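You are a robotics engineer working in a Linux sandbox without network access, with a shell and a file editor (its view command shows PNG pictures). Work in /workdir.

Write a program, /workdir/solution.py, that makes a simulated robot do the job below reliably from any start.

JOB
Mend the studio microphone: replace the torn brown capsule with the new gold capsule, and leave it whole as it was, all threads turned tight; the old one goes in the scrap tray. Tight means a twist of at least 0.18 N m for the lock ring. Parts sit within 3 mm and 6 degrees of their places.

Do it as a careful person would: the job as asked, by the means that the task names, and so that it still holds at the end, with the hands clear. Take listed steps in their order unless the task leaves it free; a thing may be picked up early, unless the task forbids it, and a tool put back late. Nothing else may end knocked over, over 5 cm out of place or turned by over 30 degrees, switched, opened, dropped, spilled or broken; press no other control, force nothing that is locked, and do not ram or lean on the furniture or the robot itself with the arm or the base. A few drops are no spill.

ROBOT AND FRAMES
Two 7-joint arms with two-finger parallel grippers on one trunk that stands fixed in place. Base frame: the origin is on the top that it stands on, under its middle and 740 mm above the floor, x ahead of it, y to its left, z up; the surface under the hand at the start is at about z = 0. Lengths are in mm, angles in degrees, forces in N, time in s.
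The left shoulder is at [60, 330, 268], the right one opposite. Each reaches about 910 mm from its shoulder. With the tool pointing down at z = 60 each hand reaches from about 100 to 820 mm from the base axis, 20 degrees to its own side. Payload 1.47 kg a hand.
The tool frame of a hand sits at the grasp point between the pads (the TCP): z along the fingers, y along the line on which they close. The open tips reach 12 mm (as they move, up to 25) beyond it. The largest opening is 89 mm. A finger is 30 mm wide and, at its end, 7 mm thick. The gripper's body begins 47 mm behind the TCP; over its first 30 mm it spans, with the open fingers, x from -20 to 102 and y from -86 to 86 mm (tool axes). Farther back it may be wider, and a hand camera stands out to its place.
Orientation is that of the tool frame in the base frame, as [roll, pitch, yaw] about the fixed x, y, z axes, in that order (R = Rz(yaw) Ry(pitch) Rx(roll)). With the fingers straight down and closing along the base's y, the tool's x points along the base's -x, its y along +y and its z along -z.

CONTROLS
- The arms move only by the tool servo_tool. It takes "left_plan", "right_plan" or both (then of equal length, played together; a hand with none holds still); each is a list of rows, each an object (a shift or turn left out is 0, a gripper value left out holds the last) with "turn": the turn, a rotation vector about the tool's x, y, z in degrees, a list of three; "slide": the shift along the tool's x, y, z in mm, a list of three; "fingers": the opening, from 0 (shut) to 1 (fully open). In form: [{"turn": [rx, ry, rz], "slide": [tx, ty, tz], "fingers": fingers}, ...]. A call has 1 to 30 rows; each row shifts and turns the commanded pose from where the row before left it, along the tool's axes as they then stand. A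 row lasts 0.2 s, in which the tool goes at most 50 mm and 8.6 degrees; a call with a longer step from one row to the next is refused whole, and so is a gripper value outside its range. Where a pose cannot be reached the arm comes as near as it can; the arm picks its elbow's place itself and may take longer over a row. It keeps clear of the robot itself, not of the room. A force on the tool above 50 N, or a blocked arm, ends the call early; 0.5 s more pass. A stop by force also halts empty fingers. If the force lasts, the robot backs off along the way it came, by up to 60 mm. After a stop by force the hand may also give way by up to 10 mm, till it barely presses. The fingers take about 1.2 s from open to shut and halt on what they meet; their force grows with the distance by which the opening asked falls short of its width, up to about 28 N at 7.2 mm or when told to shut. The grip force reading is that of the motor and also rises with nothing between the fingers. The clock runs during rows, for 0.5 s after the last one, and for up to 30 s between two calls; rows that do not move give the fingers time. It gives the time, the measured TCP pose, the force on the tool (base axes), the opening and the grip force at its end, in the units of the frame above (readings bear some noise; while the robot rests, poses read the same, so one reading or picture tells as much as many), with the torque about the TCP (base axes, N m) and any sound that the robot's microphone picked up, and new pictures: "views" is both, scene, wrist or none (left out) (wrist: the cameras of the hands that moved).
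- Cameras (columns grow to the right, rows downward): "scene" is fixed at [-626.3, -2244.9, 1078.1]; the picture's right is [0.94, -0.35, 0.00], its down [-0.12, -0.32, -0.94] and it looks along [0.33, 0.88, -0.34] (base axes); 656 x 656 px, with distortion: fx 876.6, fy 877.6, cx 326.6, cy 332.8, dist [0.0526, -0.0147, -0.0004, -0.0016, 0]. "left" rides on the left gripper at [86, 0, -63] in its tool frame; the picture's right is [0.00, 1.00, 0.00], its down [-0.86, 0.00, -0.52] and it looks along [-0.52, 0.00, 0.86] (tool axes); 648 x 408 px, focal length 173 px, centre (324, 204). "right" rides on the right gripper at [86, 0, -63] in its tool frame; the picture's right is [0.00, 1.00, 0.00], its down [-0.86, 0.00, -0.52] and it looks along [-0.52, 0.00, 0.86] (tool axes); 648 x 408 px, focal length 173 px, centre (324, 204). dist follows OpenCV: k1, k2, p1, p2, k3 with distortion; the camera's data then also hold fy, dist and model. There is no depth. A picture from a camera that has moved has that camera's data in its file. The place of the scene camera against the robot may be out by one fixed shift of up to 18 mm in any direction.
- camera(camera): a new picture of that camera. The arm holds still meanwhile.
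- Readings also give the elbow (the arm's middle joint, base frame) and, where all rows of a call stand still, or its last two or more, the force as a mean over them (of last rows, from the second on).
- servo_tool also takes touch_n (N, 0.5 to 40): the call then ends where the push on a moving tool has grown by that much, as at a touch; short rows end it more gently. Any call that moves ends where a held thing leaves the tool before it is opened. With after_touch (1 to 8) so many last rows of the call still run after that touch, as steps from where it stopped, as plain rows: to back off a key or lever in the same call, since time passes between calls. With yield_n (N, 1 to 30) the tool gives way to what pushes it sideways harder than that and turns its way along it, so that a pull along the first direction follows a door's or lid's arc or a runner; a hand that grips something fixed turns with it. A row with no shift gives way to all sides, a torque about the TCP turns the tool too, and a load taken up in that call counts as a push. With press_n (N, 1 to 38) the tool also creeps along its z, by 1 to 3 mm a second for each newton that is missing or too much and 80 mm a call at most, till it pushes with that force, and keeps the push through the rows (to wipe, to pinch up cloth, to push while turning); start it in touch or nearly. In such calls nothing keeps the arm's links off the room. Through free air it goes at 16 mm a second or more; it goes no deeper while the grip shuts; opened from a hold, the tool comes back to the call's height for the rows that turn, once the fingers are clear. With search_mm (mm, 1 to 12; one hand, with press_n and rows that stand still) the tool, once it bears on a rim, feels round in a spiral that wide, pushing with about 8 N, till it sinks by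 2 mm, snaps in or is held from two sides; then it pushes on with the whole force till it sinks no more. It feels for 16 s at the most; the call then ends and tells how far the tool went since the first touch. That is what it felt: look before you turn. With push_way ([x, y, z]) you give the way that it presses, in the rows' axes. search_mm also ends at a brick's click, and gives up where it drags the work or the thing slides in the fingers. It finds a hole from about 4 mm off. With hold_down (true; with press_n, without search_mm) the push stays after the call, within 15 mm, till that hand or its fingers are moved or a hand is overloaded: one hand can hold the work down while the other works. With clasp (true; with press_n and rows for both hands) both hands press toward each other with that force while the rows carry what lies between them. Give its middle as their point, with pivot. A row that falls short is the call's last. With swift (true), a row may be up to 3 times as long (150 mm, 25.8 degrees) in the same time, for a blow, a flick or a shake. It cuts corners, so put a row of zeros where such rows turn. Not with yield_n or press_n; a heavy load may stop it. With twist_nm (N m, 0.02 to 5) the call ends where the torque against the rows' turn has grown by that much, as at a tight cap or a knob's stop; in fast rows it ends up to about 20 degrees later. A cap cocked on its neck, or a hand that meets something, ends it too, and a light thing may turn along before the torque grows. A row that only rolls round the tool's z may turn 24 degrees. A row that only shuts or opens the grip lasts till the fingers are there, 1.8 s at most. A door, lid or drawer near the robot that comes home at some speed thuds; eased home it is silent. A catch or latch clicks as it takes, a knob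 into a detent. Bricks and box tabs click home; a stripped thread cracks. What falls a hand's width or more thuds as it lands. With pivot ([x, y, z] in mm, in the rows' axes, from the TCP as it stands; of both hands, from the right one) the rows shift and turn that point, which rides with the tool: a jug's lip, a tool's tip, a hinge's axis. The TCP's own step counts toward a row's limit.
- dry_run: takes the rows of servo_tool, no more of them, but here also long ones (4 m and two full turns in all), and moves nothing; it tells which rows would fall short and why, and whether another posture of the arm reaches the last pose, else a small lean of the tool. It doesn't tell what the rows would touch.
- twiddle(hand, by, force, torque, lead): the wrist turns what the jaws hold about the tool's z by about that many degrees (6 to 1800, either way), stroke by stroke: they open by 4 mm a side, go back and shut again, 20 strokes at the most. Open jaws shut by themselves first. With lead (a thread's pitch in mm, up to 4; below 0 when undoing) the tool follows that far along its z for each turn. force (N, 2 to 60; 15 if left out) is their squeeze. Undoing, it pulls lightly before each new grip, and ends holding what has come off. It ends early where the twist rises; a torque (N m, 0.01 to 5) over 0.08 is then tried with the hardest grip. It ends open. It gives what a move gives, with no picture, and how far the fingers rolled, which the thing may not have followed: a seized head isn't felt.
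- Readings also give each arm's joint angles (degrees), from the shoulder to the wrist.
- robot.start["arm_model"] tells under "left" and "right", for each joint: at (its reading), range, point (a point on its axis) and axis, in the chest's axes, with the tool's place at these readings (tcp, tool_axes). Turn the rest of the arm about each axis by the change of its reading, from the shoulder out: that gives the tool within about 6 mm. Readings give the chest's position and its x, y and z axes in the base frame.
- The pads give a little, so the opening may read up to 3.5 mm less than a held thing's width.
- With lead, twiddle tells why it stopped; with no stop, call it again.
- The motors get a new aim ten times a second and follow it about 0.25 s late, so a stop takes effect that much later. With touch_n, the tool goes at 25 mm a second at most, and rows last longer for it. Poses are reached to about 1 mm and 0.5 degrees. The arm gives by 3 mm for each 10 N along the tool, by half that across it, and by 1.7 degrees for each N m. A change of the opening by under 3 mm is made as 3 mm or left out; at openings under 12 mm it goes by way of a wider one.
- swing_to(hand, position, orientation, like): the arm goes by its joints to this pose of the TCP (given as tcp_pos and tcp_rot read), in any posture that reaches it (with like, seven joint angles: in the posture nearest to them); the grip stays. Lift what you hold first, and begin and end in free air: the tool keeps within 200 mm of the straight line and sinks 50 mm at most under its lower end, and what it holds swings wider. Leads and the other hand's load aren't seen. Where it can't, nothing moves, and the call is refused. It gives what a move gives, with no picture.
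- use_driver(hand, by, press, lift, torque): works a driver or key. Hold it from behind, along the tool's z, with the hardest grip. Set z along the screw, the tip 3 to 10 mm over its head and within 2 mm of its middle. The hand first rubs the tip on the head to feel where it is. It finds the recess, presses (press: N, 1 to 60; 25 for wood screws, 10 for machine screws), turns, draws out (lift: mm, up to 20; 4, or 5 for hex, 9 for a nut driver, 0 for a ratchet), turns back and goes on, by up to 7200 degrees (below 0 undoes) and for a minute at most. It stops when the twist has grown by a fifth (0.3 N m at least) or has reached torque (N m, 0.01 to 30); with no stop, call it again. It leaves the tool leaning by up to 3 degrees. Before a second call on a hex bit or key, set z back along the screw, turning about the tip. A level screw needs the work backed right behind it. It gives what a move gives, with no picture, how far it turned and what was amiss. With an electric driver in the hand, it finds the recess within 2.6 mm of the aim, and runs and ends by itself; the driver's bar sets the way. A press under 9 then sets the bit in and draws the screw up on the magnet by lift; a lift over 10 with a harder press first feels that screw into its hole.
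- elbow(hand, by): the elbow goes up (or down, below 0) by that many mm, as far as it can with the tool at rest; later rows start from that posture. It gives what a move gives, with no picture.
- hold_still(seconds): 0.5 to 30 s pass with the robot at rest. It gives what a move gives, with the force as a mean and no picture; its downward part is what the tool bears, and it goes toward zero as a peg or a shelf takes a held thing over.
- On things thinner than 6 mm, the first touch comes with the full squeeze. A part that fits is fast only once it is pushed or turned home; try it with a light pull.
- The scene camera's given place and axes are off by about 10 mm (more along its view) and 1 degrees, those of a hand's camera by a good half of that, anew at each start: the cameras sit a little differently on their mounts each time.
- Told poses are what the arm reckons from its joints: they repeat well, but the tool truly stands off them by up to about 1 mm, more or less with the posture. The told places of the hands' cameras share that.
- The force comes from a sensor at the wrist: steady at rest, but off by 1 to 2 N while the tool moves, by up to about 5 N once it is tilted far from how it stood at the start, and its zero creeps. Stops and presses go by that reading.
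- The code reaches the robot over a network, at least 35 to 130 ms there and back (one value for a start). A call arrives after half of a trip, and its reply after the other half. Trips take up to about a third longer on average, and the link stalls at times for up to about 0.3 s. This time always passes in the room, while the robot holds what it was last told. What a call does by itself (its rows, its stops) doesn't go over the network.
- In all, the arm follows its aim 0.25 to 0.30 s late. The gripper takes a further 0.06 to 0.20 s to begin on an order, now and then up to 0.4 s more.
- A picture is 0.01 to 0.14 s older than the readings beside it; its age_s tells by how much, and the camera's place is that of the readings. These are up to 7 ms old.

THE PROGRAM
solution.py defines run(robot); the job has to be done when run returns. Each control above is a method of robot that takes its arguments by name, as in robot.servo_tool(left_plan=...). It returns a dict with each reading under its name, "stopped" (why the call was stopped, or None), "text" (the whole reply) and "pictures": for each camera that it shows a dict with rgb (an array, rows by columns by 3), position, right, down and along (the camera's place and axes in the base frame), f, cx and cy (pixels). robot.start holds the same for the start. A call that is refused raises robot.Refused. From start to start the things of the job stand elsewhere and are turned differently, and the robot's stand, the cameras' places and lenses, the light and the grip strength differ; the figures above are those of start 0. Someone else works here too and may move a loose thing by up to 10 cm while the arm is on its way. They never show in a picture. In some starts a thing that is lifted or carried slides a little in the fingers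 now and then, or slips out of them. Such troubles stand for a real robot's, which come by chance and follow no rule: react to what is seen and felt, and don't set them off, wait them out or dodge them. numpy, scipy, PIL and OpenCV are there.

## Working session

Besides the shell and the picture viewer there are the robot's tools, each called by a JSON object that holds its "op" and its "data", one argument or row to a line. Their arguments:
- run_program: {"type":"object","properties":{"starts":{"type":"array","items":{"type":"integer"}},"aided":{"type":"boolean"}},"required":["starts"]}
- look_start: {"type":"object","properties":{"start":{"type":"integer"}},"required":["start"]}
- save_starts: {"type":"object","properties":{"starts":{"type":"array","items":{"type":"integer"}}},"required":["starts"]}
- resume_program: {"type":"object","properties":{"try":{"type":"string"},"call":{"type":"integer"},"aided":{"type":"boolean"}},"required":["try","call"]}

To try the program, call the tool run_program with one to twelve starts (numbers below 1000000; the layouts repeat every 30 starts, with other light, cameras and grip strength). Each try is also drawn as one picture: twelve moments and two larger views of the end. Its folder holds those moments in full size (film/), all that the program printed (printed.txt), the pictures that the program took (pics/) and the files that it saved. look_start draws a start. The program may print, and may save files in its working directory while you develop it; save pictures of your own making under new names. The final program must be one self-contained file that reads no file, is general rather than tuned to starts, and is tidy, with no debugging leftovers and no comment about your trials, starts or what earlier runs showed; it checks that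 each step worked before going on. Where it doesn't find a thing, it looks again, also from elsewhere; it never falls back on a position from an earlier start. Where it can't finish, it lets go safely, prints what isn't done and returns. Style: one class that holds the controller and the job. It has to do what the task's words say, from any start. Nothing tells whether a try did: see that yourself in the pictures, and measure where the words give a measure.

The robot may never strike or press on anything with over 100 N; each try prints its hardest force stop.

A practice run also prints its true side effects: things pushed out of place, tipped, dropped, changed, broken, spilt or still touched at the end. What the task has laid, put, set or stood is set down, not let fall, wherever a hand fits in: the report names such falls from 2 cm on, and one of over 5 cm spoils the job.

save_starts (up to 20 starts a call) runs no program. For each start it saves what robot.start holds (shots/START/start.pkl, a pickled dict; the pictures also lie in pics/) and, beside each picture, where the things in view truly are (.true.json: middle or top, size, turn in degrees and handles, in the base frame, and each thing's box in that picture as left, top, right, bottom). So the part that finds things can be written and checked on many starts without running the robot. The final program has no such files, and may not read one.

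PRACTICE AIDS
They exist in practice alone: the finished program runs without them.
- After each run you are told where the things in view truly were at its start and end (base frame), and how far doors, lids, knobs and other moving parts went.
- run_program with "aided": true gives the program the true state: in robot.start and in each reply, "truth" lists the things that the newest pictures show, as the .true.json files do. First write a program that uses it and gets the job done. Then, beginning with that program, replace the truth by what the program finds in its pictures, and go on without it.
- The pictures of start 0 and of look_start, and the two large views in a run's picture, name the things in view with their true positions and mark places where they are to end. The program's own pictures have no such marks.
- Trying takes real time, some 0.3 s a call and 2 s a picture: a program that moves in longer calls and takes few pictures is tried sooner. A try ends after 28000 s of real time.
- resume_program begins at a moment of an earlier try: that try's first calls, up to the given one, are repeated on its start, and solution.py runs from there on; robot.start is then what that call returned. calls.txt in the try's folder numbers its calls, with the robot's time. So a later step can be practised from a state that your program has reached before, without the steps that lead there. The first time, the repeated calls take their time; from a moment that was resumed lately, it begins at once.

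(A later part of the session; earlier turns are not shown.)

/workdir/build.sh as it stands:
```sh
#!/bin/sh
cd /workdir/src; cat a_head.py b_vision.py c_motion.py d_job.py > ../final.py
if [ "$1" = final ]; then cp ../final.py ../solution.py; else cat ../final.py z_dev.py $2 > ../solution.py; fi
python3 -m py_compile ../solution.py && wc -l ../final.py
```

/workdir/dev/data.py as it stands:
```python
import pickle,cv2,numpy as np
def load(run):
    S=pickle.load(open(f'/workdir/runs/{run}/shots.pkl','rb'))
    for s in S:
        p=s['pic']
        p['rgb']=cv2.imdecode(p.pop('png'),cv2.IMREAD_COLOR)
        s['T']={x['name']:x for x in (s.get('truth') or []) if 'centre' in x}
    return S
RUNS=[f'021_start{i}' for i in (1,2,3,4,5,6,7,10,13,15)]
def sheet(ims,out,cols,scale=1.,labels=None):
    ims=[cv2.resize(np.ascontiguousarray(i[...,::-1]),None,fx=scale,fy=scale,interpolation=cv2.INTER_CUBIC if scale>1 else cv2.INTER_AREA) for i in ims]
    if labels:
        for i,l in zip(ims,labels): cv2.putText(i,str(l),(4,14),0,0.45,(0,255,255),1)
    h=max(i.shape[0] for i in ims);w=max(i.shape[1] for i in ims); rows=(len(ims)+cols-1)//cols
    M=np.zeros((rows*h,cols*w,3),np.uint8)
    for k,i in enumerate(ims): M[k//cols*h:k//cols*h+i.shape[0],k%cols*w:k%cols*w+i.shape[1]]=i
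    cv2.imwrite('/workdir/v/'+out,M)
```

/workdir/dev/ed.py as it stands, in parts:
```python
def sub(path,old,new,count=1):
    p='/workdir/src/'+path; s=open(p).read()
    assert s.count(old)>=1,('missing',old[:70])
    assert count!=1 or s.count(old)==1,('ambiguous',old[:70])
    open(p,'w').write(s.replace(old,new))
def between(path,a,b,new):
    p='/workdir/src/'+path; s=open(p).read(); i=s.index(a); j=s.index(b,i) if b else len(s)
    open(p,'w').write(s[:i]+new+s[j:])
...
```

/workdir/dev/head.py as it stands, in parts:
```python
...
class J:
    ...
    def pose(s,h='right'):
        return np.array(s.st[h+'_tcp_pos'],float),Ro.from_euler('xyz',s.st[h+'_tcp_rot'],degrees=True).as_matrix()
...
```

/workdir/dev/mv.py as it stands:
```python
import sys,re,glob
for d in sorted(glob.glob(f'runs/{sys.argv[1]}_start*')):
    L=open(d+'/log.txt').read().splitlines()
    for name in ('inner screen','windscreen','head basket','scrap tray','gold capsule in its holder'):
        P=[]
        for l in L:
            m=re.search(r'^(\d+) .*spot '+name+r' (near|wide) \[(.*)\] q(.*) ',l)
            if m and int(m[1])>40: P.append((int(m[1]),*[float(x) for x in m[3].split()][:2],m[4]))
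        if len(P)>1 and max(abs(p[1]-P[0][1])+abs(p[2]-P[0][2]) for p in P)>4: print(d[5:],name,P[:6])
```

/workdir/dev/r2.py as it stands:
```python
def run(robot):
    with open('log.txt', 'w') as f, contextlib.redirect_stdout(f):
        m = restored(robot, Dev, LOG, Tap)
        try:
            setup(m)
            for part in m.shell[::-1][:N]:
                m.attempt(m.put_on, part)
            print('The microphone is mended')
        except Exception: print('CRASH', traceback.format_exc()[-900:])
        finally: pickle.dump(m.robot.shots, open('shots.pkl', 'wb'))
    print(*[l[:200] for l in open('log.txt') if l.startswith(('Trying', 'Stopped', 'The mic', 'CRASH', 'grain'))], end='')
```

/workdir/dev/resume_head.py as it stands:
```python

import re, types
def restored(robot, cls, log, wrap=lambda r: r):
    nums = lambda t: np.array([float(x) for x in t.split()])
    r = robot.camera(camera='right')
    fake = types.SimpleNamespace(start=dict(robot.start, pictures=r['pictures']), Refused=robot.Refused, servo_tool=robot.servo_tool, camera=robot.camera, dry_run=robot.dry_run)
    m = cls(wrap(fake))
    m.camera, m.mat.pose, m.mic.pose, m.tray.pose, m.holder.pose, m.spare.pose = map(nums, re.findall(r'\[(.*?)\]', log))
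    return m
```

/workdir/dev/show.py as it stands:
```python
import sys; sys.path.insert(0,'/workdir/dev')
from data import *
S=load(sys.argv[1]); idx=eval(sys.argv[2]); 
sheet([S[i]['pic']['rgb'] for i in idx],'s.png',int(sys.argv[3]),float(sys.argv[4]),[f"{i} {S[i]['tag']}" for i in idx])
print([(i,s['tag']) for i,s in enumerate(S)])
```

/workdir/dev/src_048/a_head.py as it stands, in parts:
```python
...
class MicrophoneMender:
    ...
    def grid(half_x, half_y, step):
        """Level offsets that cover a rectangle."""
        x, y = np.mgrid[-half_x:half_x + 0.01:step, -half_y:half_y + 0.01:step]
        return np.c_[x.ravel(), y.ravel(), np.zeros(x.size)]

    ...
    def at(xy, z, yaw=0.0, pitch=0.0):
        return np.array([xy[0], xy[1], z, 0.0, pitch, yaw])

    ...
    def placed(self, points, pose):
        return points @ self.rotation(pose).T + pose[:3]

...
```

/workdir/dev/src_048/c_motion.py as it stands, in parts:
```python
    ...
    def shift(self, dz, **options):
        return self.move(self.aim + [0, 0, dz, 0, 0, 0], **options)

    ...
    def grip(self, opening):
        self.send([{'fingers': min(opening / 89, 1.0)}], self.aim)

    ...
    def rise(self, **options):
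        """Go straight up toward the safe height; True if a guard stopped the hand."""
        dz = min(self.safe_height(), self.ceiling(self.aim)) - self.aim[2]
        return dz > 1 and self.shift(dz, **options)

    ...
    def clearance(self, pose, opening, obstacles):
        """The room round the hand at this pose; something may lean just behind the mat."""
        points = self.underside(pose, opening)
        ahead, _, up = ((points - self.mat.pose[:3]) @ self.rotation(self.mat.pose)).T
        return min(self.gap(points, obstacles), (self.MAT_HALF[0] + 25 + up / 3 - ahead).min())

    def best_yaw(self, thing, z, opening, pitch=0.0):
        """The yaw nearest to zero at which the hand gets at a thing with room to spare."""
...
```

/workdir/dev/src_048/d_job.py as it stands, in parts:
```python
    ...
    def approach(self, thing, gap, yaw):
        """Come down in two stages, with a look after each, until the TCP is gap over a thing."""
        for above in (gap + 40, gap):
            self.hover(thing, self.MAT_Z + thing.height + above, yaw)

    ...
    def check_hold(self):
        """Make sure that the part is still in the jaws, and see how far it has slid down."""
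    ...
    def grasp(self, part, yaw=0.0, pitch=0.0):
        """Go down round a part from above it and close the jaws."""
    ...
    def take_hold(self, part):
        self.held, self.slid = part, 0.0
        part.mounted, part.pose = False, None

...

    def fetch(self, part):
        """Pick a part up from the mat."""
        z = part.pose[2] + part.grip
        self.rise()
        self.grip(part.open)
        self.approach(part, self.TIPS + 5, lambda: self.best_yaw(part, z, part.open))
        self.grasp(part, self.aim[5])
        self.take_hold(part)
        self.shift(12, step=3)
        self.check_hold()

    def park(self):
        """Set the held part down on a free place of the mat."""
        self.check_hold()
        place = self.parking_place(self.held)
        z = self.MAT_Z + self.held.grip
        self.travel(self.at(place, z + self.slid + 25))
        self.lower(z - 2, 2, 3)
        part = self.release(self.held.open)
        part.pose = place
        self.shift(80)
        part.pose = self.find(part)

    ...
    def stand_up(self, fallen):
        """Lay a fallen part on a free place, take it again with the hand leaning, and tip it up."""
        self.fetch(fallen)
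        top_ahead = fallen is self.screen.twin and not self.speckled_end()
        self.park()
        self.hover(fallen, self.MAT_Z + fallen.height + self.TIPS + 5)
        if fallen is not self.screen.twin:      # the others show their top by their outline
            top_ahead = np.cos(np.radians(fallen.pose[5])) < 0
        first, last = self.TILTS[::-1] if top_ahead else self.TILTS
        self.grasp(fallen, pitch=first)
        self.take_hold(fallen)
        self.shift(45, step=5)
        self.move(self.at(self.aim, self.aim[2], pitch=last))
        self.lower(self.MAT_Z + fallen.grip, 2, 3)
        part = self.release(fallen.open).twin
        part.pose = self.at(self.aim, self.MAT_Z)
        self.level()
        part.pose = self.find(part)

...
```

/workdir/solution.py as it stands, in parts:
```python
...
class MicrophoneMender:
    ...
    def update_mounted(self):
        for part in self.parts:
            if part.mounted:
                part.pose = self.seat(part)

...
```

View /workdir/v/s.png

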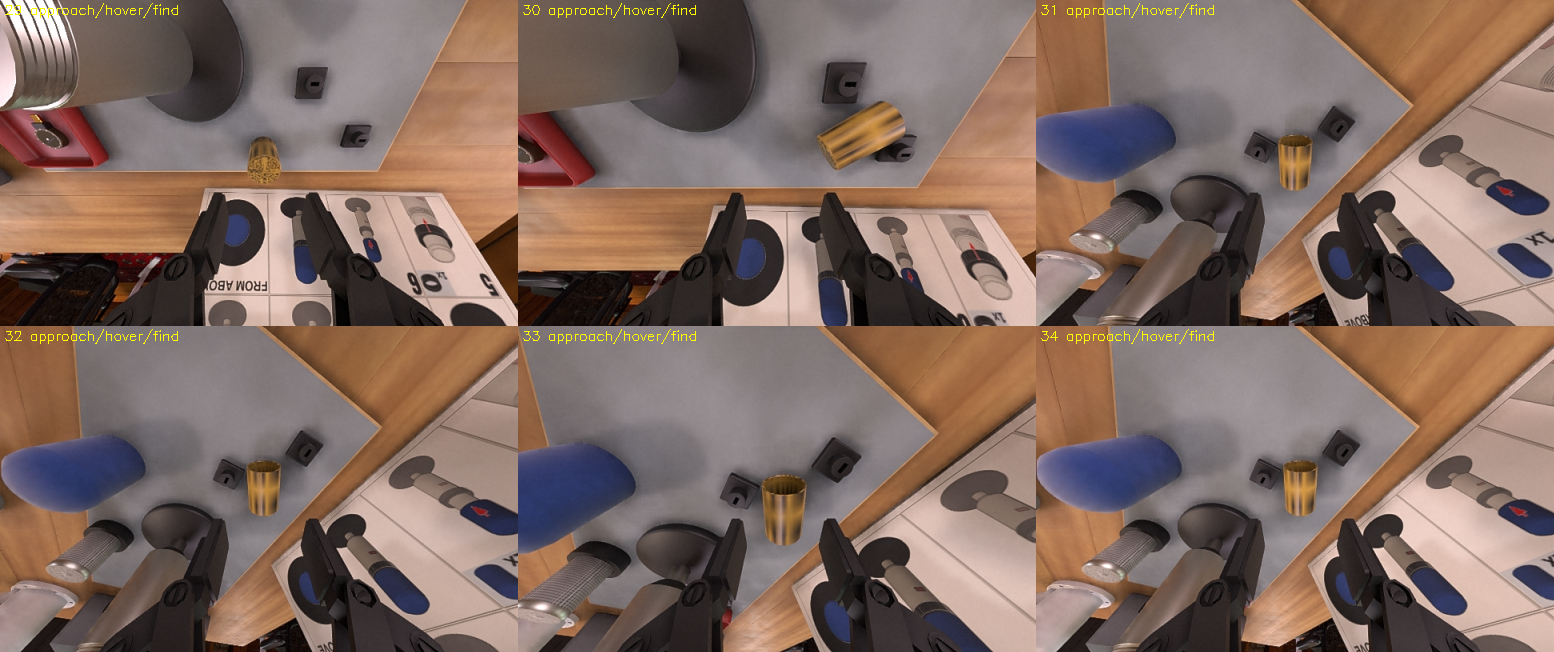

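```bash
cd /workdir/dev && cat > /tmp/p.py <<'EOF'
from ed import *
between(D, "    def fetch(self, part):", "    def park(self):", '''    def squeeze_in(self, part):
        """If a part is crowded, open less and aim for its freer end if it lies; True if it is."""
        hand = self.at(part.pose, part.pose[2] + part.grip, self.aim[5])
        obstacles = self.obstacles(part)
        if self.clearance(hand, part.open, obstacles) > 0:
            return False
        self.grip(part.open - 12)
        places = self.placed(self.grid(14 * part.lying, 0, 14), hand)
        part.pose[:2] = max(places, key=lambda place: self.clearance(
            np.r_[place, hand[3:]], part.open - 12, obstacles))[:2]
        return True

    def fetch(self, part):
        """Pick a part up from the mat; True if it was crowded there."""
        z = part.pose[2] + part.grip
        self.rise()
        self.grip(part.open)
        self.approach(part, self.TIPS + 5, lambda: self.best_yaw(part, z, part.open))
        crowded = self.squeeze_in(part)
        self.grasp(part, self.aim[5])
        self.take_hold(part)
        self.shift(12, step=3)
        self.check_hold()
        return crowded

''')
sub(D, '''        self.fetch(fallen)
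        top_ahead''', '''        if self.fetch(fallen):                  # take it anew by its middle, where there is room
            self.park()
            self.fetch(fallen)
        top_ahead''')
EOF
cat ed.py; PYTHONPATH=. python3 /tmp/p.py; cd ..; sed -n '/def squeeze_in/,/def take_off/p' src/d_job.py; ./build.sh; grep -h "yaw .* clear" runs/0{37,38,39,48}*/log.txt | grep -v "scrap\|fallen" | awk '{print $NF}' | sort -n | uniq -c | head -12
```

```text
def sub(path,old,new,count=1):
    p='/workdir/src/'+path; s=open(p).read()
    assert s.count(old)>=1,('missing',old[:70])
    assert count!=1 or s.count(old)==1,('ambiguous',old[:70])
    open(p,'w').write(s.replace(old,new))
def between(path,a,b,new):
    p='/workdir/src/'+path; s=open(p).read(); i=s.index(a); j=s.index(b,i) if b else len(s)
    open(p,'w').write(s[:i]+new+s[j:])
A,B,C,D,Z='a_head.py','b_vision.py','c_motion.py','d_job.py','z_dev.py'
    def squeeze_in(self, part):
        """If a part is crowded, open less and aim for its freer end if it lies; True if it is."""
        hand = self.at(part.pose, part.pose[2] + part.grip, self.aim[5])
        obstacles = self.obstacles(part)
        if self.clearance(hand, part.open, obstacles) > 0:
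            return False
        self.grip(part.open - 12)
        places = self.placed(self.grid(14 * part.lying, 0, 14), hand)
        part.pose[:2] = max(places, key=lambda place: self.clearance(
            np.r_[place, hand[3:]], part.open - 12, obstacles))[:2]
        return True

    def fetch(self, part):
        """Pick a part up from the mat; True if it was crowded there."""
        z = part.pose[2] + part.grip
        self.rise()
        self.grip(part.open)
        self.approach(part, self.TIPS + 5, lambda: self.best_yaw(part, z, part.open))
        crowded = self.squeeze_in(part)
        self.grasp(part, self.aim[5])
        self.take_hold(part)
        self.shift(12, step=3)
        self.check_hold()
        return crowded

    def park(self):
        """Set the held part down on a free place of the mat."""
        self.check_hold()
        place = self.parking_place(self.held)
        z = self.MAT_Z + self.held.grip
        self.travel(self.at(place, z + self.slid + 25))
        self.lower(z - 2, 2, 3)
        part = self.release(self.held.open)
        part.pose = place
        self.shift(80)
        part.pose = self.find(part)

    def speckled_end(self):
        """Whether the fallen screen in the jaws shows its speckled top, not its streaked inside."""
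        self.rise()
        view = self.look()
        centre = [-self.screen.height / 2, 0, self.screen.radius - self.held.grip]
        face = np.mgrid[:1, -8:9, -8:9].T[:, :, 0] + centre
        patch = self.sample(view.log, self.project(view, self.placed(face, view.hand)))
        along, across = (np.abs(np.diff(patch, 2, axis=axis)).mean() for axis in (0, 1))
        return along > 0.39 * across

    def stand_up(self, fallen):
        """Lay a fallen part on a free place, take it again with the hand leaning, and tip it up."""
        if self.fetch(fallen):                  # take it anew by its middle, where there is room
            self.park()
            self.fetch(fallen)
        top_ahead = fallen is self.screen.twin and not self.speckled_end()
        self.park()
        self.hover(fallen, self.MAT_Z + fallen.height + self.TIPS + 5)
        if fallen is not self.screen.twin:      # the others show their top by their outline
            top_ahead = np.cos(np.radians(fallen.pose[5])) < 0
        first, last = self.TILTS[::-1] if top_ahead else self.TILTS
        self.grasp(fallen, pitch=first)
        self.take_hold(fallen)
        self.shift(45, step=5)
        self.move(self.at(self.aim, self.aim[2], pitch=last))
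        self.lower(self.MAT_Z + fallen.grip, 2, 3)
        part = self.release(fallen.open).twin
        part.pose = self.at(self.aim, self.MAT_Z)
        self.level()
        part.pose = self.find(part)

    def take_off(self, part):
1158 ../final.py
      1 -1
      1 15
      2 20
      1 26
     16 27
     12 28
     26 29
     11 30
      1 31
      1 37
      1 38
```

{"op": "run_program", "data": {
  "starts": [36254]
}}

```text
start 36254: the program ran to its end; ended at 559 s after 377 calls; force stops 0; side effects: none; picture: runs/049_start36254/film.png
truly, at the start (base frame, mm): head basket middle [305.0, 80.0, 185.0], turned -90.0 degrees; windscreen middle [305.0, 80.0, 199.0], turned -90.0 degrees; new gold capsule middle [325.0, 210.0, 44.0], turned -90.0 degrees; lock ring middle [305.0, 80.0, 151.0], turned -90.0 degrees; mic scrap top [380.0, -110.0, 16.0], turned -90.0 degrees; microphone leaflet middle [585.0, 267.0, 133.0], turned -92.0 degrees; studio microphone middle [305.0, 80.0, 90.0], turned -90.0 degrees; microphone board middle [305.0, 80.0, 16.0], turned -90.0 degrees; scrap tray middle [380.0, -110.0, 23.0], turned -90.0 degrees
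truly, at the end (base frame, mm): head basket middle [305.0, 80.0, 185.0], turned -91.0 degrees; windscreen middle [305.0, 80.0, 199.0], turned -89.0 degrees; new gold capsule middle [305.0, 80.0, 181.0], turned -90.0 degrees; lock ring middle [305.0, 80.0, 151.0], turned 143.0 degrees; torn brown capsule middle [386.0, -115.0, 20.0], turned -91.0 degrees; mic scrap top [380.0, -110.0, 16.0], turned -90.0 degrees; studio microphone middle [305.0, 80.0, 90.0], turned -90.0 degrees; microphone board middle [305.0, 80.0, 16.0], turned -90.0 degrees; scrap tray middle [380.0, -110.0, 23.0], turned -90.0 degrees; microphone leaflet middle [585.0, 267.0, 133.0], turned -92.0 degrees
The microphone is mended.
```

```bash
cd /workdir; d=runs/049_start36254; sed -n '/put_on inner/,/put_on head/p' $d/log.txt | cut -c1-200; diff <(head -88 runs/048_start36254/log.txt | cut -c1-60) <(head -88 $d/log.txt | cut -c1-60) | head -30
```

```text
334 c225 s28 STEP put_on inner screen
337 c227 s28 yaw inner screen 0 clear 27
339 c230 s29 spot inner screen near [403.1 158.5   0. ] q0.83 
339 c230 s29 yaw inner screen 0 clear 27
341 c232 s30 spot inner screen near [402.1 157.6   0. ] q0.87 
348 c238 s30 lower 43.0 False [401.6 157.2  42.9]
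352 c242 s30 grip 0 36.9 Mz 0.01 undone 1080 [402.2 157.6  43.1  -0.4]
358 c247 s31 spot microphone near [303.7  78.9   0. ] q0.99 
373 c256 s31 lower 181.5 True [304.1  79.5 183.2]
375 c259 s32 spot microphone near [304.   79.3   0. ] q1.00 
375 c260 s33 height inner screen err 0.7 q0.80  tcp [304.4  79.3 247.3]
375 c260 s33 STEP put_on head basket
3,6c3,6
< 4 c3 s1 spot microphone wide [301.5  85.1   0.1] q1.00 
< 19 c17 s8 spot scrap tray wide [ 377.  -109.9   -0.2] q0.79 
< 19 c17 s8 spot scrap tray wide [ 378.2 -109.6   -0.3] q0.97 
< 19 c17 s8 spot scrap tray wide [ 378.2 -108.6   -0.2] q0.90 
---
> 4 c3 s1 spot microphone wide [301.4  85.2   0.1] q1.00 
> 19 c17 s8 spot scrap tray wide [ 379.3 -110.3   -0.3] q0.82 
> 19 c17 s8 spot scrap tray wide [ 378.4 -109.5   -0.4] q0.95 
> 19 c17 s8 spot scrap tray wide [ 378.  -109.5   -0.3] q0.91 
8,9c8,9
< 19 c17 s8 spot gold capsule in its holder wide [323.7 209.  
< 19 c17 s8 spot gold capsule in its holder wide [324.3 209.4 
---
> 19 c17 s8 spot gold capsule in its holder wide [325.3 209.2 
> 19 c17 s8 spot gold capsule in its holder wide [324.6 209.2 
11,13c11,13
< 19 c17 s8 spot gold capsule in its holder wide [324.3 208.9 
< 19 c17 s8 spot empty holder wide [384.7 278.6  89.5] q0.96 
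< 19 c17 s8 spot empty holder wide [384.4 278.6  89.8] q0.96 
---
> 19 c17 s8 spot gold capsule in its holder wide [324.1 209.  
> 19 c17 s8 spot empty holder wide [385.  279.    0.3] q1.00 
> 19 c17 s8 spot empty holder wide [384.7 278.3  90. ] q0.95 
15,16c15,16
< 19 c17 s8 spot empty holder wide [384.8 278.8  -0.1] q1.00 
< 19 c17 s8 cam [-4.1 -5.   9.8  0.4  0.   0.2] mat [303.9  79
---
> 19 c17 s8 spot empty holder wide [384.2 278.7   0.2] q1.00 
> 19 c17 s8 cam [-4.1 -4.3  9.9  0.4 -0.   0.2] mat [303.9  79
```

```bash
cd /workdir; cat > dev/s36254.py <<EOF
LOG = '''$(grep " cam " runs/048_start36254/log.txt)'''
N = 3
def setup(m):
    m.new.mounted = True; m.old.mounted = False
    for p in m.shell: p.mounted = False
    m.update_mounted(); m.unlocked = True; m.undone = 1080
    m.foam.pose = m.at((205, 161), 12); m.basket.pose = m.at((204, 20), 12); m.screen.pose = m.at((403, 159), 12)
EOF
grep "undone" runs/048_start36254/log.txt | tail -2; ./build.sh; cat dev/resume_head.py dev/r2.py dev/s36254.py >> solution.py
```

```text
351 c238 s28 grip 48 48.0 Mz 0.01 undone 1080 [303.   79.3 194.4   0.1]
354 c240 s28 grip 0 0.0 Mz 0.01 undone 1080 [303.8  79.7 234.8   0.1]
1158 ../final.py
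```

{"op": "resume_program", "data": {
  "try": "048_start36254",
  "call": 259
}}

```text
start 36254: the program ran to its end; ended at 734 s after 244 calls; force stops 0; side effects: none; picture: runs/050_start36254/film.png
truly, at the start (base frame, mm): head basket middle [305.0, 80.0, 185.0], turned -90.0 degrees; windscreen middle [305.0, 80.0, 199.0], turned -90.0 degrees; new gold capsule middle [325.0, 210.0, 44.0], turned -90.0 degrees; lock ring middle [305.0, 80.0, 151.0], turned -90.0 degrees; mic scrap top [380.0, -110.0, 16.0], turned -90.0 degrees; microphone leaflet middle [585.0, 267.0, 133.0], turned -92.0 degrees; studio microphone middle [305.0, 80.0, 90.0], turned -90.0 degrees; microphone board middle [305.0, 80.0, 16.0], turned -90.0 degrees; scrap tray middle [380.0, -110.0, 23.0], turned -90.0 degrees
truly, at the end (base frame, mm): head basket middle [304.0, 78.0, 185.0], turned -91.0 degrees; windscreen middle [304.0, 78.0, 199.0], turned -92.0 degrees; new gold capsule middle [304.0, 79.0, 181.0], turned -90.0 degrees; lock ring middle [304.0, 79.0, 151.0], turned 169.0 degrees; torn brown capsule middle [377.0, -113.0, 20.0], turned -90.0 degrees; mic scrap top [380.0, -110.0, 16.0], turned -90.0 degrees; studio microphone middle [304.0, 79.0, 90.0], turned -91.0 degrees; microphone board middle [305.0, 80.0, 16.0], turned -90.0 degrees; scrap tray middle [380.0, -110.0, 23.0], turned -90.0 degrees; microphone leaflet middle [585.0, 267.0, 133.0], turned -92.0 degrees
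Trying again: the fallen inner screen is seen, not the inner screen
 The microphone is mended
```

```bash
cd /workdir; d=runs/050_start36254; sed -n '1,/put_on head/p' $d/log.txt | cut -c1-170; python3 dev/show.py 050_start36254 "range(2,14)" 4 0.6 >/dev/null
```

```text
376 c0 s-1 STEP put_on inner screen
378 c2 s-1 yaw inner screen 0 clear 27
380 c4 s0 spot inner screen near None 
380 c4 s0 spot inner screen wide None 
380 c4 s0 spot fallen inner screen wide [365.9 220.6 120.1] q0.93 
Trying again: the fallen inner screen is seen, not the inner screen
404 c8 s0 yaw fallen inner screen -59.916254161554406 clear -12
407 c11 s1 spot fallen inner screen near [364.5 221.4 120. ] q0.98 
407 c11 s1 yaw fallen inner screen -59.96685963015702 clear -13
409 c13 s2 spot fallen inner screen near [364.8 221.8 120.5] q0.99 
412 c14 s2 grip 45 45.2 Mz -0.02 undone 1080 [365.3 221.7  77.7 -60.1]
419 c20 s2 lower 42.0 False [371.4 209.7  42.6]
422 c23 s2 grip 0 36.4 Mz -0.01 undone 1080 [371.7 209.6  42.9 -60.1]
   dry every row is in reach
425 c26 s2 place [-100.7 -180. ]
438 c33 s2 lower 40.0 True [202.2 -99.8  43. ]
440 c36 s3 spot fallen inner screen near [ 189.  -104.8   -0.9] q0.99 
443 c38 s3 yaw fallen inner screen -0.8551030623149245 clear 29
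445 c41 s4 spot fallen inner screen near [ 187.9 -104.7   -0.8] q0.93 
445 c41 s4 yaw fallen inner screen -0.7618346882712785 clear 29
446 c43 s5 spot fallen inner screen near [ 190.8 -105.1   -1.4] q0.97 
446 c43 s5 yaw fallen inner screen -1.3559362592785078 clear 29
447 c45 s6 spot fallen inner screen near [ 188.1 -105.3   -1.2] q0.92 
447 c45 s6 yaw fallen inner screen -1.1800506277557474 clear 29
448 c47 s7 spot fallen inner screen near [ 188.1 -105.    -1.3] q0.94 
455 c53 s7 lower 42.0 False [ 188.3 -105.5   41.4]
460 c58 s7 grip 0 35.6 Mz 0.02 undone 1080 [ 187.9 -105.6   41.5   -1.5]
   dry every row is in reach
464 c63 s8 place [-100.7 -180. ]
475 c69 s8 lower 40.0 True [202.3 -99.7  41.4]
477 c72 s9 spot fallen inner screen near [ 203.1 -103.9    1. ] q0.99 
478 c74 s10 spot fallen inner screen near [ 202.4 -104.1   -0.2] q0.99 
486 c79 s10 lower 42.0 False [ 202.4 -104.4   41.6]
489 c82 s10 grip 0 36.9 Mz -0.04 undone 1080 [ 202.8 -104.2   42.     0.1]
505 c89 s10 lower 42.0 True [ 203.2 -103.6   45.2]
509 c93 s11 spot inner screen near [ 204.9 -104.6    0. ] q0.99 
512 c95 s11 yaw inner screen 0 clear 28
513 c97 s12 spot inner screen near [ 205.7 -104.2    0. ] q0.97 
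513 c97 s12 yaw inner screen 0 clear 28
514 c99 s13 spot inner screen near [ 205.5 -104.6    0. ] q0.99 
520 c103 s13 lower 43.0 False [ 205.5 -105.    42.8]
524 c107 s13 grip 0 36.9 Mz 0.00 undone 1080 [ 205.6 -105.    43.    -0.1]
530 c112 s14 spot microphone near [303.5  77.6   0.1] q1.00 
541 c117 s14 lower 181.5 False [303.9  78.3 183.5]
543 c120 s15 spot microphone near [303.4  77.1   0.1] q1.00 
543 c121 s16 height inner screen err -0.5 q0.85  tcp [305.1  77.4 248.4]
543 c121 s16 STEP put_on head basket
```

View /workdir/v/s.png

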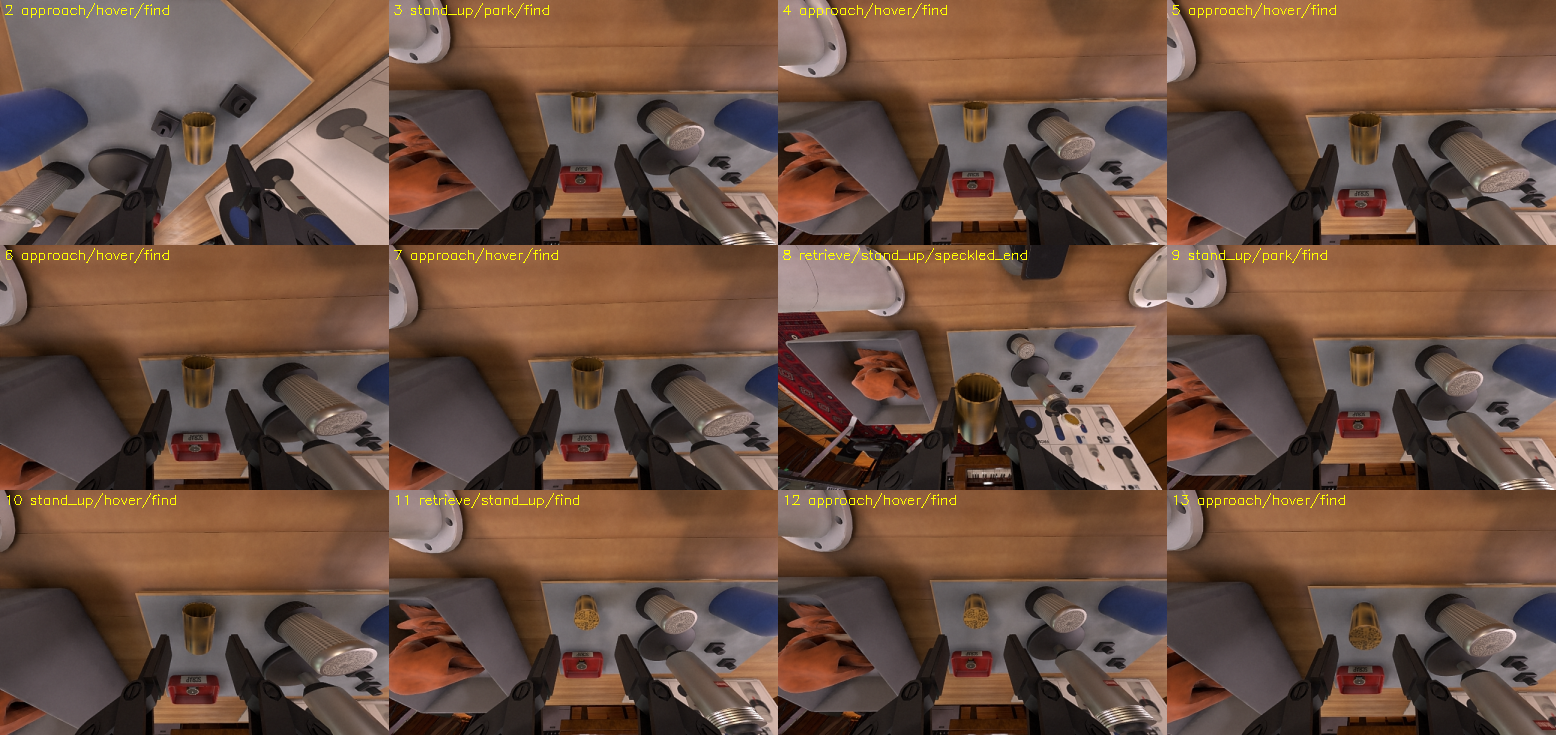

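```bash
cd /workdir; ./build.sh; awk 'length > 105' final.py | head; python3 -m pyflakes final.py 2>&1 | head; grep -n "print\|open(\|import " final.py
```

```text
1158 ../final.py
python3.13: No module named pyflakes
7:from contextlib import suppress
8:from types import SimpleNamespace
10:import cv2
11:import numpy as np
12:from scipy.spatial.transform import Rotation
1139:                print(f'Trying again: {trouble}')
1151:            print('The microphone is mended.')
1154:            print(f'Stopped: {trouble}. Not done: {"; ".join(step[0] for step in steps)}.')
```

{"op": "run_program", "data": {
  "starts": [37021,37053,37084,37116,37148,37179,37211,37243,37275,37306,37338,37369]
}}

```text
start 37021: the program ran to its end; ended at 731 s after 535 calls; force stops 0; side effects: none; picture: runs/051_start37021/film.png
truly, at the start (base frame, mm): windscreen middle [305.0, 80.0, 199.0], turned -90.0 degrees; new gold capsule middle [325.0, 210.0, 44.0], turned -90.0 degrees; lock ring middle [305.0, 80.0, 151.0], turned -90.0 degrees; mic scrap top [380.0, -110.0, 16.0], turned -90.0 degrees; studio microphone middle [305.0, 80.0, 90.0], turned -90.0 degrees; scrap tray middle [380.0, -110.0, 23.0], turned -90.0 degrees; microphone board middle [305.0, 80.0, 16.0], turned -90.0 degrees
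truly, at the end (base frame, mm): windscreen middle [305.0, 80.0, 199.0], turned -83.0 degrees; new gold capsule middle [305.0, 81.0, 181.0], turned -90.0 degrees; lock ring middle [305.0, 81.0, 151.0], turned 172.0 degrees; torn brown capsule middle [381.0, -113.0, 20.0], turned -92.0 degrees; mic scrap top [380.0, -110.0, 16.0], turned -90.0 degrees; studio microphone middle [305.0, 81.0, 90.0], turned -89.0 degrees; microphone board middle [305.0, 80.0, 16.0], turned -90.0 degrees; scrap tray middle [380.0, -110.0, 23.0], turned -90.0 degrees; microphone leaflet middle [583.0, 242.0, 133.0], turned -92.0 degrees
The microphone is mended.

start 37053: the program ran to its end; ended at 607 s after 397 calls; force stops 0; side effects: none; picture: runs/051_start37053/film.png
truly, at the start (base frame, mm): head basket middle [305.0, 80.0, 185.0], turned -90.0 degrees; windscreen middle [305.0, 80.0, 199.0], turned -90.0 degrees; new gold capsule middle [325.0, 210.0, 44.0], turned -90.0 degrees; lock ring middle [305.0, 80.0, 151.0], turned -90.0 degrees; mic scrap top [380.0, -110.0, 16.0], turned -90.0 degrees; studio microphone middle [305.0, 80.0, 90.0], turned -90.0 degrees; scrap tray middle [380.0, -110.0, 23.0], turned -90.0 degrees; microphone leaflet middle [578.0, 266.0, 133.0], turned -87.0 degrees
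truly, at the end (base frame, mm): head basket middle [305.0, 80.0, 185.0], turned -91.0 degrees; windscreen middle [305.0, 80.0, 199.0], turned -86.0 degrees; new gold capsule middle [305.0, 80.0, 181.0], turned -90.0 degrees; lock ring middle [305.0, 80.0, 151.0], turned 174.0 degrees; torn brown capsule middle [385.0, -117.0, 20.0], turned -89.0 degrees; mic scrap top [380.0, -110.0, 16.0], turned -90.0 degrees; studio microphone middle [305.0, 80.0, 90.0], turned -90.0 degrees; microphone board middle [305.0, 80.0, 16.0], turned -90.0 degrees; scrap tray middle [380.0, -110.0, 23.0], turned -90.0 degrees; microphone leaflet middle [578.0, 266.0, 133.0], turned -87.0 degrees
The microphone is mended.

start 37084: the program ran to its end; ended at 622 s after 396 calls; force stops 0; side effects: none; picture: runs/051_start37084/film.png
truly, at the start (base frame, mm): windscreen middle [305.0, 80.0, 199.0], turned -90.0 degrees; new gold capsule middle [325.0, 210.0, 44.0], turned -90.0 degrees; lock ring middle [305.0, 80.0, 151.0], turned -90.0 degrees; mic scrap top [380.0, -110.0, 16.0], turned -90.0 degrees; scrap tray middle [380.0, -110.0, 23.0], turned -90.0 degrees; studio microphone middle [305.0, 80.0, 90.0], turned -90.0 degrees; microphone board middle [305.0, 80.0, 16.0], turned -90.0 degrees; microphone leaflet middle [564.0, 263.0, 133.0], turned -90.0 degrees; orange t-shirt middle [306.0, -385.0, 36.0], its own corners (two of the hem, then the upper outer ends) [[310.0, -464.0, 5.0], [302.0, -392.0, 5.0], [404.0, -336.0, 5.0], [229.0, -440.0, 5.0]], the middle of its top edge [329.0, -301.0, 9.0], 20% lying open
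truly, at the end (base frame, mm): windscreen middle [306.0, 80.0, 199.0], turned -87.0 degrees; new gold capsule middle [305.0, 80.0, 181.0], turned -91.0 degrees; lock ring middle [305.0, 80.0, 151.0], turned 115.0 degrees; torn brown capsule middle [386.0, -106.0, 20.0], turned -79.0 degrees; mic scrap top [380.0, -110.0, 16.0], turned -90.0 degrees; studio microphone middle [305.0, 80.0, 90.0], turned -90.0 degrees; microphone board middle [305.0, 80.0, 16.0], turned -90.0 degrees; scrap tray middle [380.0, -110.0, 23.0], turned -90.0 degrees; microphone leaflet middle [564.0, 263.0, 133.0], turned -90.0 degrees
The microphone is mended.

start 37116: the program ran to its end; ended at 581 s after 381 calls; force stops 0; side effects: none; picture: runs/051_start37116/film.png
truly, at the start (base frame, mm): windscreen middle [305.0, 80.0, 199.0], turned -90.0 degrees; new gold capsule middle [325.0, 210.0, 44.0], turned -90.0 degrees; lock ring middle [305.0, 80.0, 151.0], turned -90.0 degrees; mic scrap top [380.0, -110.0, 16.0], turned -90.0 degrees; studio microphone middle [305.0, 80.0, 90.0], turned -90.0 degrees; scrap tray middle [380.0, -110.0, 23.0], turned -90.0 degrees; microphone leaflet middle [575.0, 262.0, 133.0], turned -91.0 degrees; microphone board middle [305.0, 80.0, 16.0], turned -90.0 degrees
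truly, at the end (base frame, mm): windscreen middle [306.0, 81.0, 199.0], turned -72.0 degrees; new gold capsule middle [305.0, 81.0, 181.0], turned -90.0 degrees; lock ring middle [305.0, 81.0, 151.0], turned 170.0 degrees; torn brown capsule middle [380.0, -111.0, 20.0], turned -84.0 degrees; mic scrap top [380.0, -110.0, 16.0], turned -90.0 degrees; studio microphone middle [305.0, 81.0, 90.0], turned -89.0 degrees; microphone board middle [305.0, 80.0, 16.0], turned -90.0 degrees; scrap tray middle [380.0, -110.0, 23.0], turned -90.0 degrees; microphone leaflet middle [575.0, 262.0, 133.0], turned -91.0 degrees
The microphone is mended.

start 37148: the program ran to its end; ended at 703 s after 480 calls; force stops 0; side effects: none; picture: runs/051_start37148/film.png
truly, at the start (base frame, mm): windscreen middle [305.0, 80.0, 199.0], turned -90.0 degrees; new gold capsule middle [325.0, 210.0, 44.0], turned -90.0 degrees; lock ring middle [305.0, 80.0, 151.0], turned -90.0 degrees; mic scrap top [380.0, -110.0, 16.0], turned -90.0 degrees; studio microphone middle [305.0, 80.0, 90.0], turned -90.0 degrees; microphone leaflet middle [577.0, 281.0, 133.0], turned -87.0 degrees; scrap tray middle [380.0, -110.0, 23.0], turned -90.0 degrees
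truly, at the end (base frame, mm): windscreen middle [305.0, 80.0, 199.0], turned -88.0 degrees; new gold capsule middle [305.0, 81.0, 181.0], turned -87.0 degrees; lock ring middle [305.0, 81.0, 151.0], turned 173.0 degrees; torn brown capsule middle [380.0, -113.0, 20.0], turned -92.0 degrees; mic scrap top [380.0, -110.0, 16.0], turned -90.0 degrees; studio microphone middle [305.0, 81.0, 90.0], turned -91.0 degrees; microphone board middle [305.0, 80.0, 16.0], turned -90.0 degrees; scrap tray middle [380.0, -110.0, 23.0], turned -90.0 degrees; microphone leaflet middle [577.0, 281.0, 133.0], turned -87.0 degrees
The microphone is mended.

start 37179: the program ran to its end; ended at 553 s after 375 calls; force stops 0; side effects: none; picture: runs/051_start37179/film.png
truly, at the start (base frame, mm): windscreen middle [305.0, 80.0, 199.0], turned -90.0 degrees; new gold capsule middle [325.0, 210.0, 44.0], turned -90.0 degrees; lock ring middle [305.0, 80.0, 151.0], turned -90.0 degrees; mic scrap top [380.0, -110.0, 16.0], turned -90.0 degrees; scrap tray middle [380.0, -110.0, 23.0], turned -90.0 degrees; studio microphone middle [305.0, 80.0, 90.0], turned -90.0 degrees; microphone board middle [305.0, 80.0, 16.0], turned -90.0 degrees; microphone leaflet middle [568.0, 246.0, 133.0], turned -88.0 degrees
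truly, at the end (base frame, mm): windscreen middle [305.0, 80.0, 198.0], turned -85.0 degrees; new gold capsule middle [305.0, 80.0, 181.0], turned -89.0 degrees; lock ring middle [305.0, 80.0, 151.0], turned 174.0 degrees; torn brown capsule middle [382.0, -109.0, 20.0], turned -79.0 degrees; mic scrap top [380.0, -110.0, 16.0], turned -90.0 degrees; studio microphone middle [305.0, 80.0, 90.0], turned -91.0 degrees; microphone board middle [305.0, 80.0, 16.0], turned -90.0 degrees; scrap tray middle [380.0, -110.0, 23.0], turned -90.0 degrees; microphone leaflet middle [568.0, 246.0, 133.0], turned -88.0 degrees
The microphone is mended.

start 37211: the program ran to its end; ended at 634 s after 455 calls; force stops 0; side effects: none; picture: runs/051_start37211/film.png
truly, at the start (base frame, mm): head basket middle [305.0, 80.0, 185.0], turned -90.0 degrees; windscreen middle [305.0, 80.0, 199.0], turned -90.0 degrees; new gold capsule middle [325.0, 210.0, 44.0], turned -90.0 degrees; lock ring middle [305.0, 80.0, 151.0], turned -90.0 degrees; mic scrap top [380.0, -110.0, 16.0], turned -90.0 degrees; microphone leaflet middle [561.0, 284.0, 133.0], turned -90.0 degrees; studio microphone middle [305.0, 80.0, 90.0], turned -90.0 degrees; microphone board middle [305.0, 80.0, 16.0], turned -90.0 degrees; scrap tray middle [380.0, -110.0, 23.0], turned -90.0 degrees
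truly, at the end (base frame, mm): head basket middle [305.0, 80.0, 185.0], turned -92.0 degrees; windscreen middle [304.0, 80.0, 199.0], turned -87.0 degrees; new gold capsule middle [305.0, 80.0, 181.0], turned -89.0 degrees; lock ring middle [305.0, 80.0, 151.0], turned 170.0 degrees; torn brown capsule middle [386.0, -114.0, 20.0], turned -92.0 degrees; mic scrap top [380.0, -110.0, 16.0], turned -90.0 degrees; studio microphone middle [305.0, 80.0, 90.0], turned -90.0 degrees; microphone board middle [305.0, 80.0, 16.0], turned -90.0 degrees; scrap tray middle [380.0, -110.0, 23.0], turned -90.0 degrees; microphone leaflet middle [561.0, 284.0, 133.0], turned -90.0 degrees
Trying again: the head basket does not come off by itself
 The microphone is mended.

start 37243: the program ran to its end; ended at 570 s after 380 calls; force stops 0; side effects: none; picture: runs/051_start37243/film.png
truly, at the start (base frame, mm): windscreen middle [305.0, 180.0, 199.0], turned -90.0 degrees; new gold capsule middle [325.0, 310.0, 44.0], turned -90.0 degrees; lock ring middle [305.0, 180.0, 151.0], turned -90.0 degrees; mic scrap top [380.0, -10.0, 16.0], turned -90.0 degrees; studio microphone middle [305.0, 180.0, 90.0], turned -90.0 degrees; scrap tray middle [380.0, -10.0, 23.0], turned -90.0 degrees; microphone board middle [305.0, 180.0, 16.0], turned -90.0 degrees
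truly, at the end (base frame, mm): windscreen middle [306.0, 180.0, 199.0], turned -90.0 degrees; new gold capsule middle [305.0, 180.0, 181.0], turned -90.0 degrees; lock ring middle [305.0, 180.0, 151.0], turned 167.0 degrees; torn brown capsule middle [376.0, -13.0, 20.0], turned -93.0 degrees; mic scrap top [380.0, -10.0, 16.0], turned -90.0 degrees; studio microphone middle [305.0, 180.0, 90.0], turned -90.0 degrees; microphone board middle [305.0, 180.0, 16.0], turned -90.0 degrees; scrap tray middle [380.0, -10.0, 23.0], turned -90.0 degrees; microphone leaflet middle [588.0, 308.0, 133.0], turned -91.0 degrees
The microphone is mended.

start 37275: the program ran to its end; ended at 572 s after 400 calls; force stops 0; side effects: none; picture: runs/051_start37275/film.png
truly, at the start (base frame, mm): windscreen middle [305.0, -20.0, 199.0], turned -90.0 degrees; new gold capsule middle [325.0, 110.0, 44.0], turned -90.0 degrees; lock ring middle [305.0, -20.0, 151.0], turned -90.0 degrees; mic scrap top [380.0, -210.0, 16.0], turned -90.0 degrees; studio microphone middle [305.0, -20.0, 90.0], turned -90.0 degrees; scrap tray middle [380.0, -210.0, 23.0], turned -90.0 degrees; microphone leaflet middle [589.0, 160.0, 133.0], turned -90.0 degrees; microphone board middle [305.0, -20.0, 16.0], turned -90.0 degrees
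truly, at the end (base frame, mm): windscreen middle [306.0, -19.0, 199.0], turned -84.0 degrees; new gold capsule middle [306.0, -20.0, 181.0], turned -89.0 degrees; lock ring middle [306.0, -20.0, 151.0], turned 171.0 degrees; torn brown capsule middle [385.0, -207.0, 20.0], turned -93.0 degrees; mic scrap top [380.0, -210.0, 16.0], turned -90.0 degrees; studio microphone middle [306.0, -20.0, 90.0], turned -90.0 degrees; microphone board middle [305.0, -20.0, 16.0], turned -90.0 degrees; scrap tray middle [380.0, -210.0, 23.0], turned -90.0 degrees; microphone leaflet middle [589.0, 160.0, 133.0], turned -90.0 degrees
The microphone is mended.

start 37306: the program ran to its end; ended at 570 s after 393 calls; force stops 0; side effects: none; picture: runs/051_start37306/film.png
truly, at the start (base frame, mm): windscreen middle [305.0, 80.0, 199.0], turned -90.0 degrees; new gold capsule middle [325.0, 210.0, 44.0], turned -90.0 degrees; lock ring middle [305.0, 80.0, 151.0], turned -90.0 degrees; mic scrap top [380.0, -110.0, 16.0], turned -90.0 degrees; studio microphone middle [305.0, 80.0, 90.0], turned -90.0 degrees; scrap tray middle [380.0, -110.0, 23.0], turned -90.0 degrees
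truly, at the end (base frame, mm): windscreen middle [304.0, 81.0, 199.0], turned -85.0 degrees; new gold capsule middle [305.0, 80.0, 181.0], turned -90.0 degrees; lock ring middle [305.0, 80.0, 151.0], turned 175.0 degrees; torn brown capsule middle [390.0, -116.0, 20.0], turned -93.0 degrees; mic scrap top [380.0, -110.0, 16.0], turned -90.0 degrees; studio microphone middle [305.0, 80.0, 90.0], turned -90.0 degrees; microphone board middle [305.0, 80.0, 16.0], turned -90.0 degrees; scrap tray middle [380.0, -110.0, 23.0], turned -90.0 degrees; microphone leaflet middle [572.0, 254.0, 133.0], turned -87.0 degrees
The microphone is mended.

start 37338: the program ran to its end; ended at 561 s after 371 calls; force stops 0; side effects: none; picture: runs/051_start37338/film.png
truly, at the start (base frame, mm): head basket middle [305.0, 80.0, 185.0], turned -90.0 degrees; windscreen middle [305.0, 80.0, 199.0], turned -90.0 degrees; new gold capsule middle [325.0, 210.0, 44.0], turned -90.0 degrees; lock ring middle [305.0, 80.0, 151.0], turned -90.0 degrees; mic scrap top [380.0, -110.0, 16.0], turned -90.0 degrees; studio microphone middle [305.0, 80.0, 90.0], turned -90.0 degrees; scrap tray middle [380.0, -110.0, 23.0], turned -90.0 degrees
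truly, at the end (base frame, mm): head basket middle [305.0, 80.0, 185.0], turned -110.0 degrees; windscreen middle [305.0, 80.0, 199.0], turned -89.0 degrees; new gold capsule middle [305.0, 80.0, 181.0], turned -91.0 degrees; lock ring middle [305.0, 80.0, 151.0], turned 176.0 degrees; torn brown capsule middle [388.0, -115.0, 20.0], turned -94.0 degrees; mic scrap top [380.0, -110.0, 16.0], turned -90.0 degrees; studio microphone middle [305.0, 80.0, 90.0], turned -90.0 degrees; microphone board middle [305.0, 80.0, 16.0], turned -90.0 degrees; scrap tray middle [380.0, -110.0, 23.0], turned -90.0 degrees; microphone leaflet middle [592.0, 278.0, 133.0], turned -90.0 degrees
The microphone is mended.

start 37369: the program ran to its end; ended at 588 s after 387 calls; force stops 0; side effects: none; picture: runs/051_start37369/film.png
truly, at the start (base frame, mm): windscreen middle [305.0, 80.0, 199.0], turned -90.0 degrees; new gold capsule middle [325.0, 210.0, 44.0], turned -90.0 degrees; lock ring middle [305.0, 80.0, 151.0], turned -90.0 degrees; mic scrap top [380.0, -110.0, 16.0], turned -90.0 degrees; microphone leaflet middle [583.0, 288.0, 133.0], turned -88.0 degrees; studio microphone middle [305.0, 80.0, 90.0], turned -90.0 degrees; scrap tray middle [380.0, -110.0, 23.0], turned -90.0 degrees; microphone board middle [305.0, 80.0, 16.0], turned -90.0 degrees
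truly, at the end (base frame, mm): windscreen middle [304.0, 80.0, 199.0], turned -88.0 degrees; new gold capsule middle [305.0, 80.0, 181.0], turned -91.0 degrees; lock ring middle [305.0, 80.0, 151.0], turned -179.0 degrees; torn brown capsule middle [378.0, -111.0, 20.0], turned -85.0 degrees; mic scrap top [380.0, -110.0, 16.0], turned -90.0 degrees; studio microphone middle [305.0, 80.0, 90.0], turned -89.0 degrees; microphone board middle [305.0, 80.0, 16.0], turned -90.0 degrees; scrap tray middle [380.0, -110.0, 23.0], turned -90.0 degrees; microphone leaflet middle [583.0, 288.0, 133.0], turned -88.0 degrees
The microphone is mended.
```

```bash
cd /workdir; ls shots | head -5; python3 - <<'EOF'
import json,glob
f=sorted(glob.glob('/workdir/shots/*/pics/*right*.true.json'))[0]
t=json.load(open(f))
L=t if isinstance(t,list) else t.get('things',t)
for x in L:
    if any(k in json.dumps(x) for k in ('windscreen','basket','capsule','ring','screen')): print(json.dumps(x)[:700])
EOF
python3 dev/mv.py 051; for d in runs/051*; do echo $d $(grep -c "" $d/log.txt) $(grep "Mz 0.[23]" $d/log.txt | tail -1 | cut -d' ' -f4-9); done
```

```text
0
1
10
11
12
{"name": "windscreen", "centre": [305.0, 80.0, 199.0], "size": [58.0, 58.0, 73.0], "yaw": -90.0, "tilt": 0, "foot_top_z": [162.0, 235.0], "box": [407, 84, 474, 134]}
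{"name": "new gold capsule", "centre": [325.0, 210.0, 44.0], "size": [28.0, 8.0, 43.0], "yaw": -90.0, "tilt": 0, "foot_top_z": [22.0, 65.0]}
{"name": "lock ring", "centre": [305.0, 80.0, 151.0], "size": [58.0, 58.0, 16.0], "yaw": -90.0, "tilt": 0, "foot_top_z": [143.0, 159.0], "box": [402, 86, 430, 128]}
runs/051_start37021 138 grip 67.7 67.7 Mz 0.28 undone
runs/051_start37053 124 grip 67.7 67.6 Mz 0.28 undone
runs/051_start37084 120 grip 67.7 67.6 Mz 0.28 undone
runs/051_start37116 121 grip 67.7 67.5 Mz 0.28 undone
runs/051_start37148 138 grip 67.7 67.7 Mz 0.29 undone
runs/051_start37179 121 grip 67.7 67.5 Mz 0.32 undone
runs/051_start37211 129 grip 67.7 67.5 Mz 0.30 undone
runs/051_start37243 120 grip 67.7 67.2 Mz 0.28 undone
runs/051_start37275 123 grip 67.7 67.7 Mz 0.29 undone
runs/051_start37306 122 grip 67.7 67.6 Mz 0.30 undone
runs/051_start37338 120 grip 67.7 67.6 Mz 0.29 undone
runs/051_start37369 121 grip 67.7 68.0 Mz 0.29 undone
```

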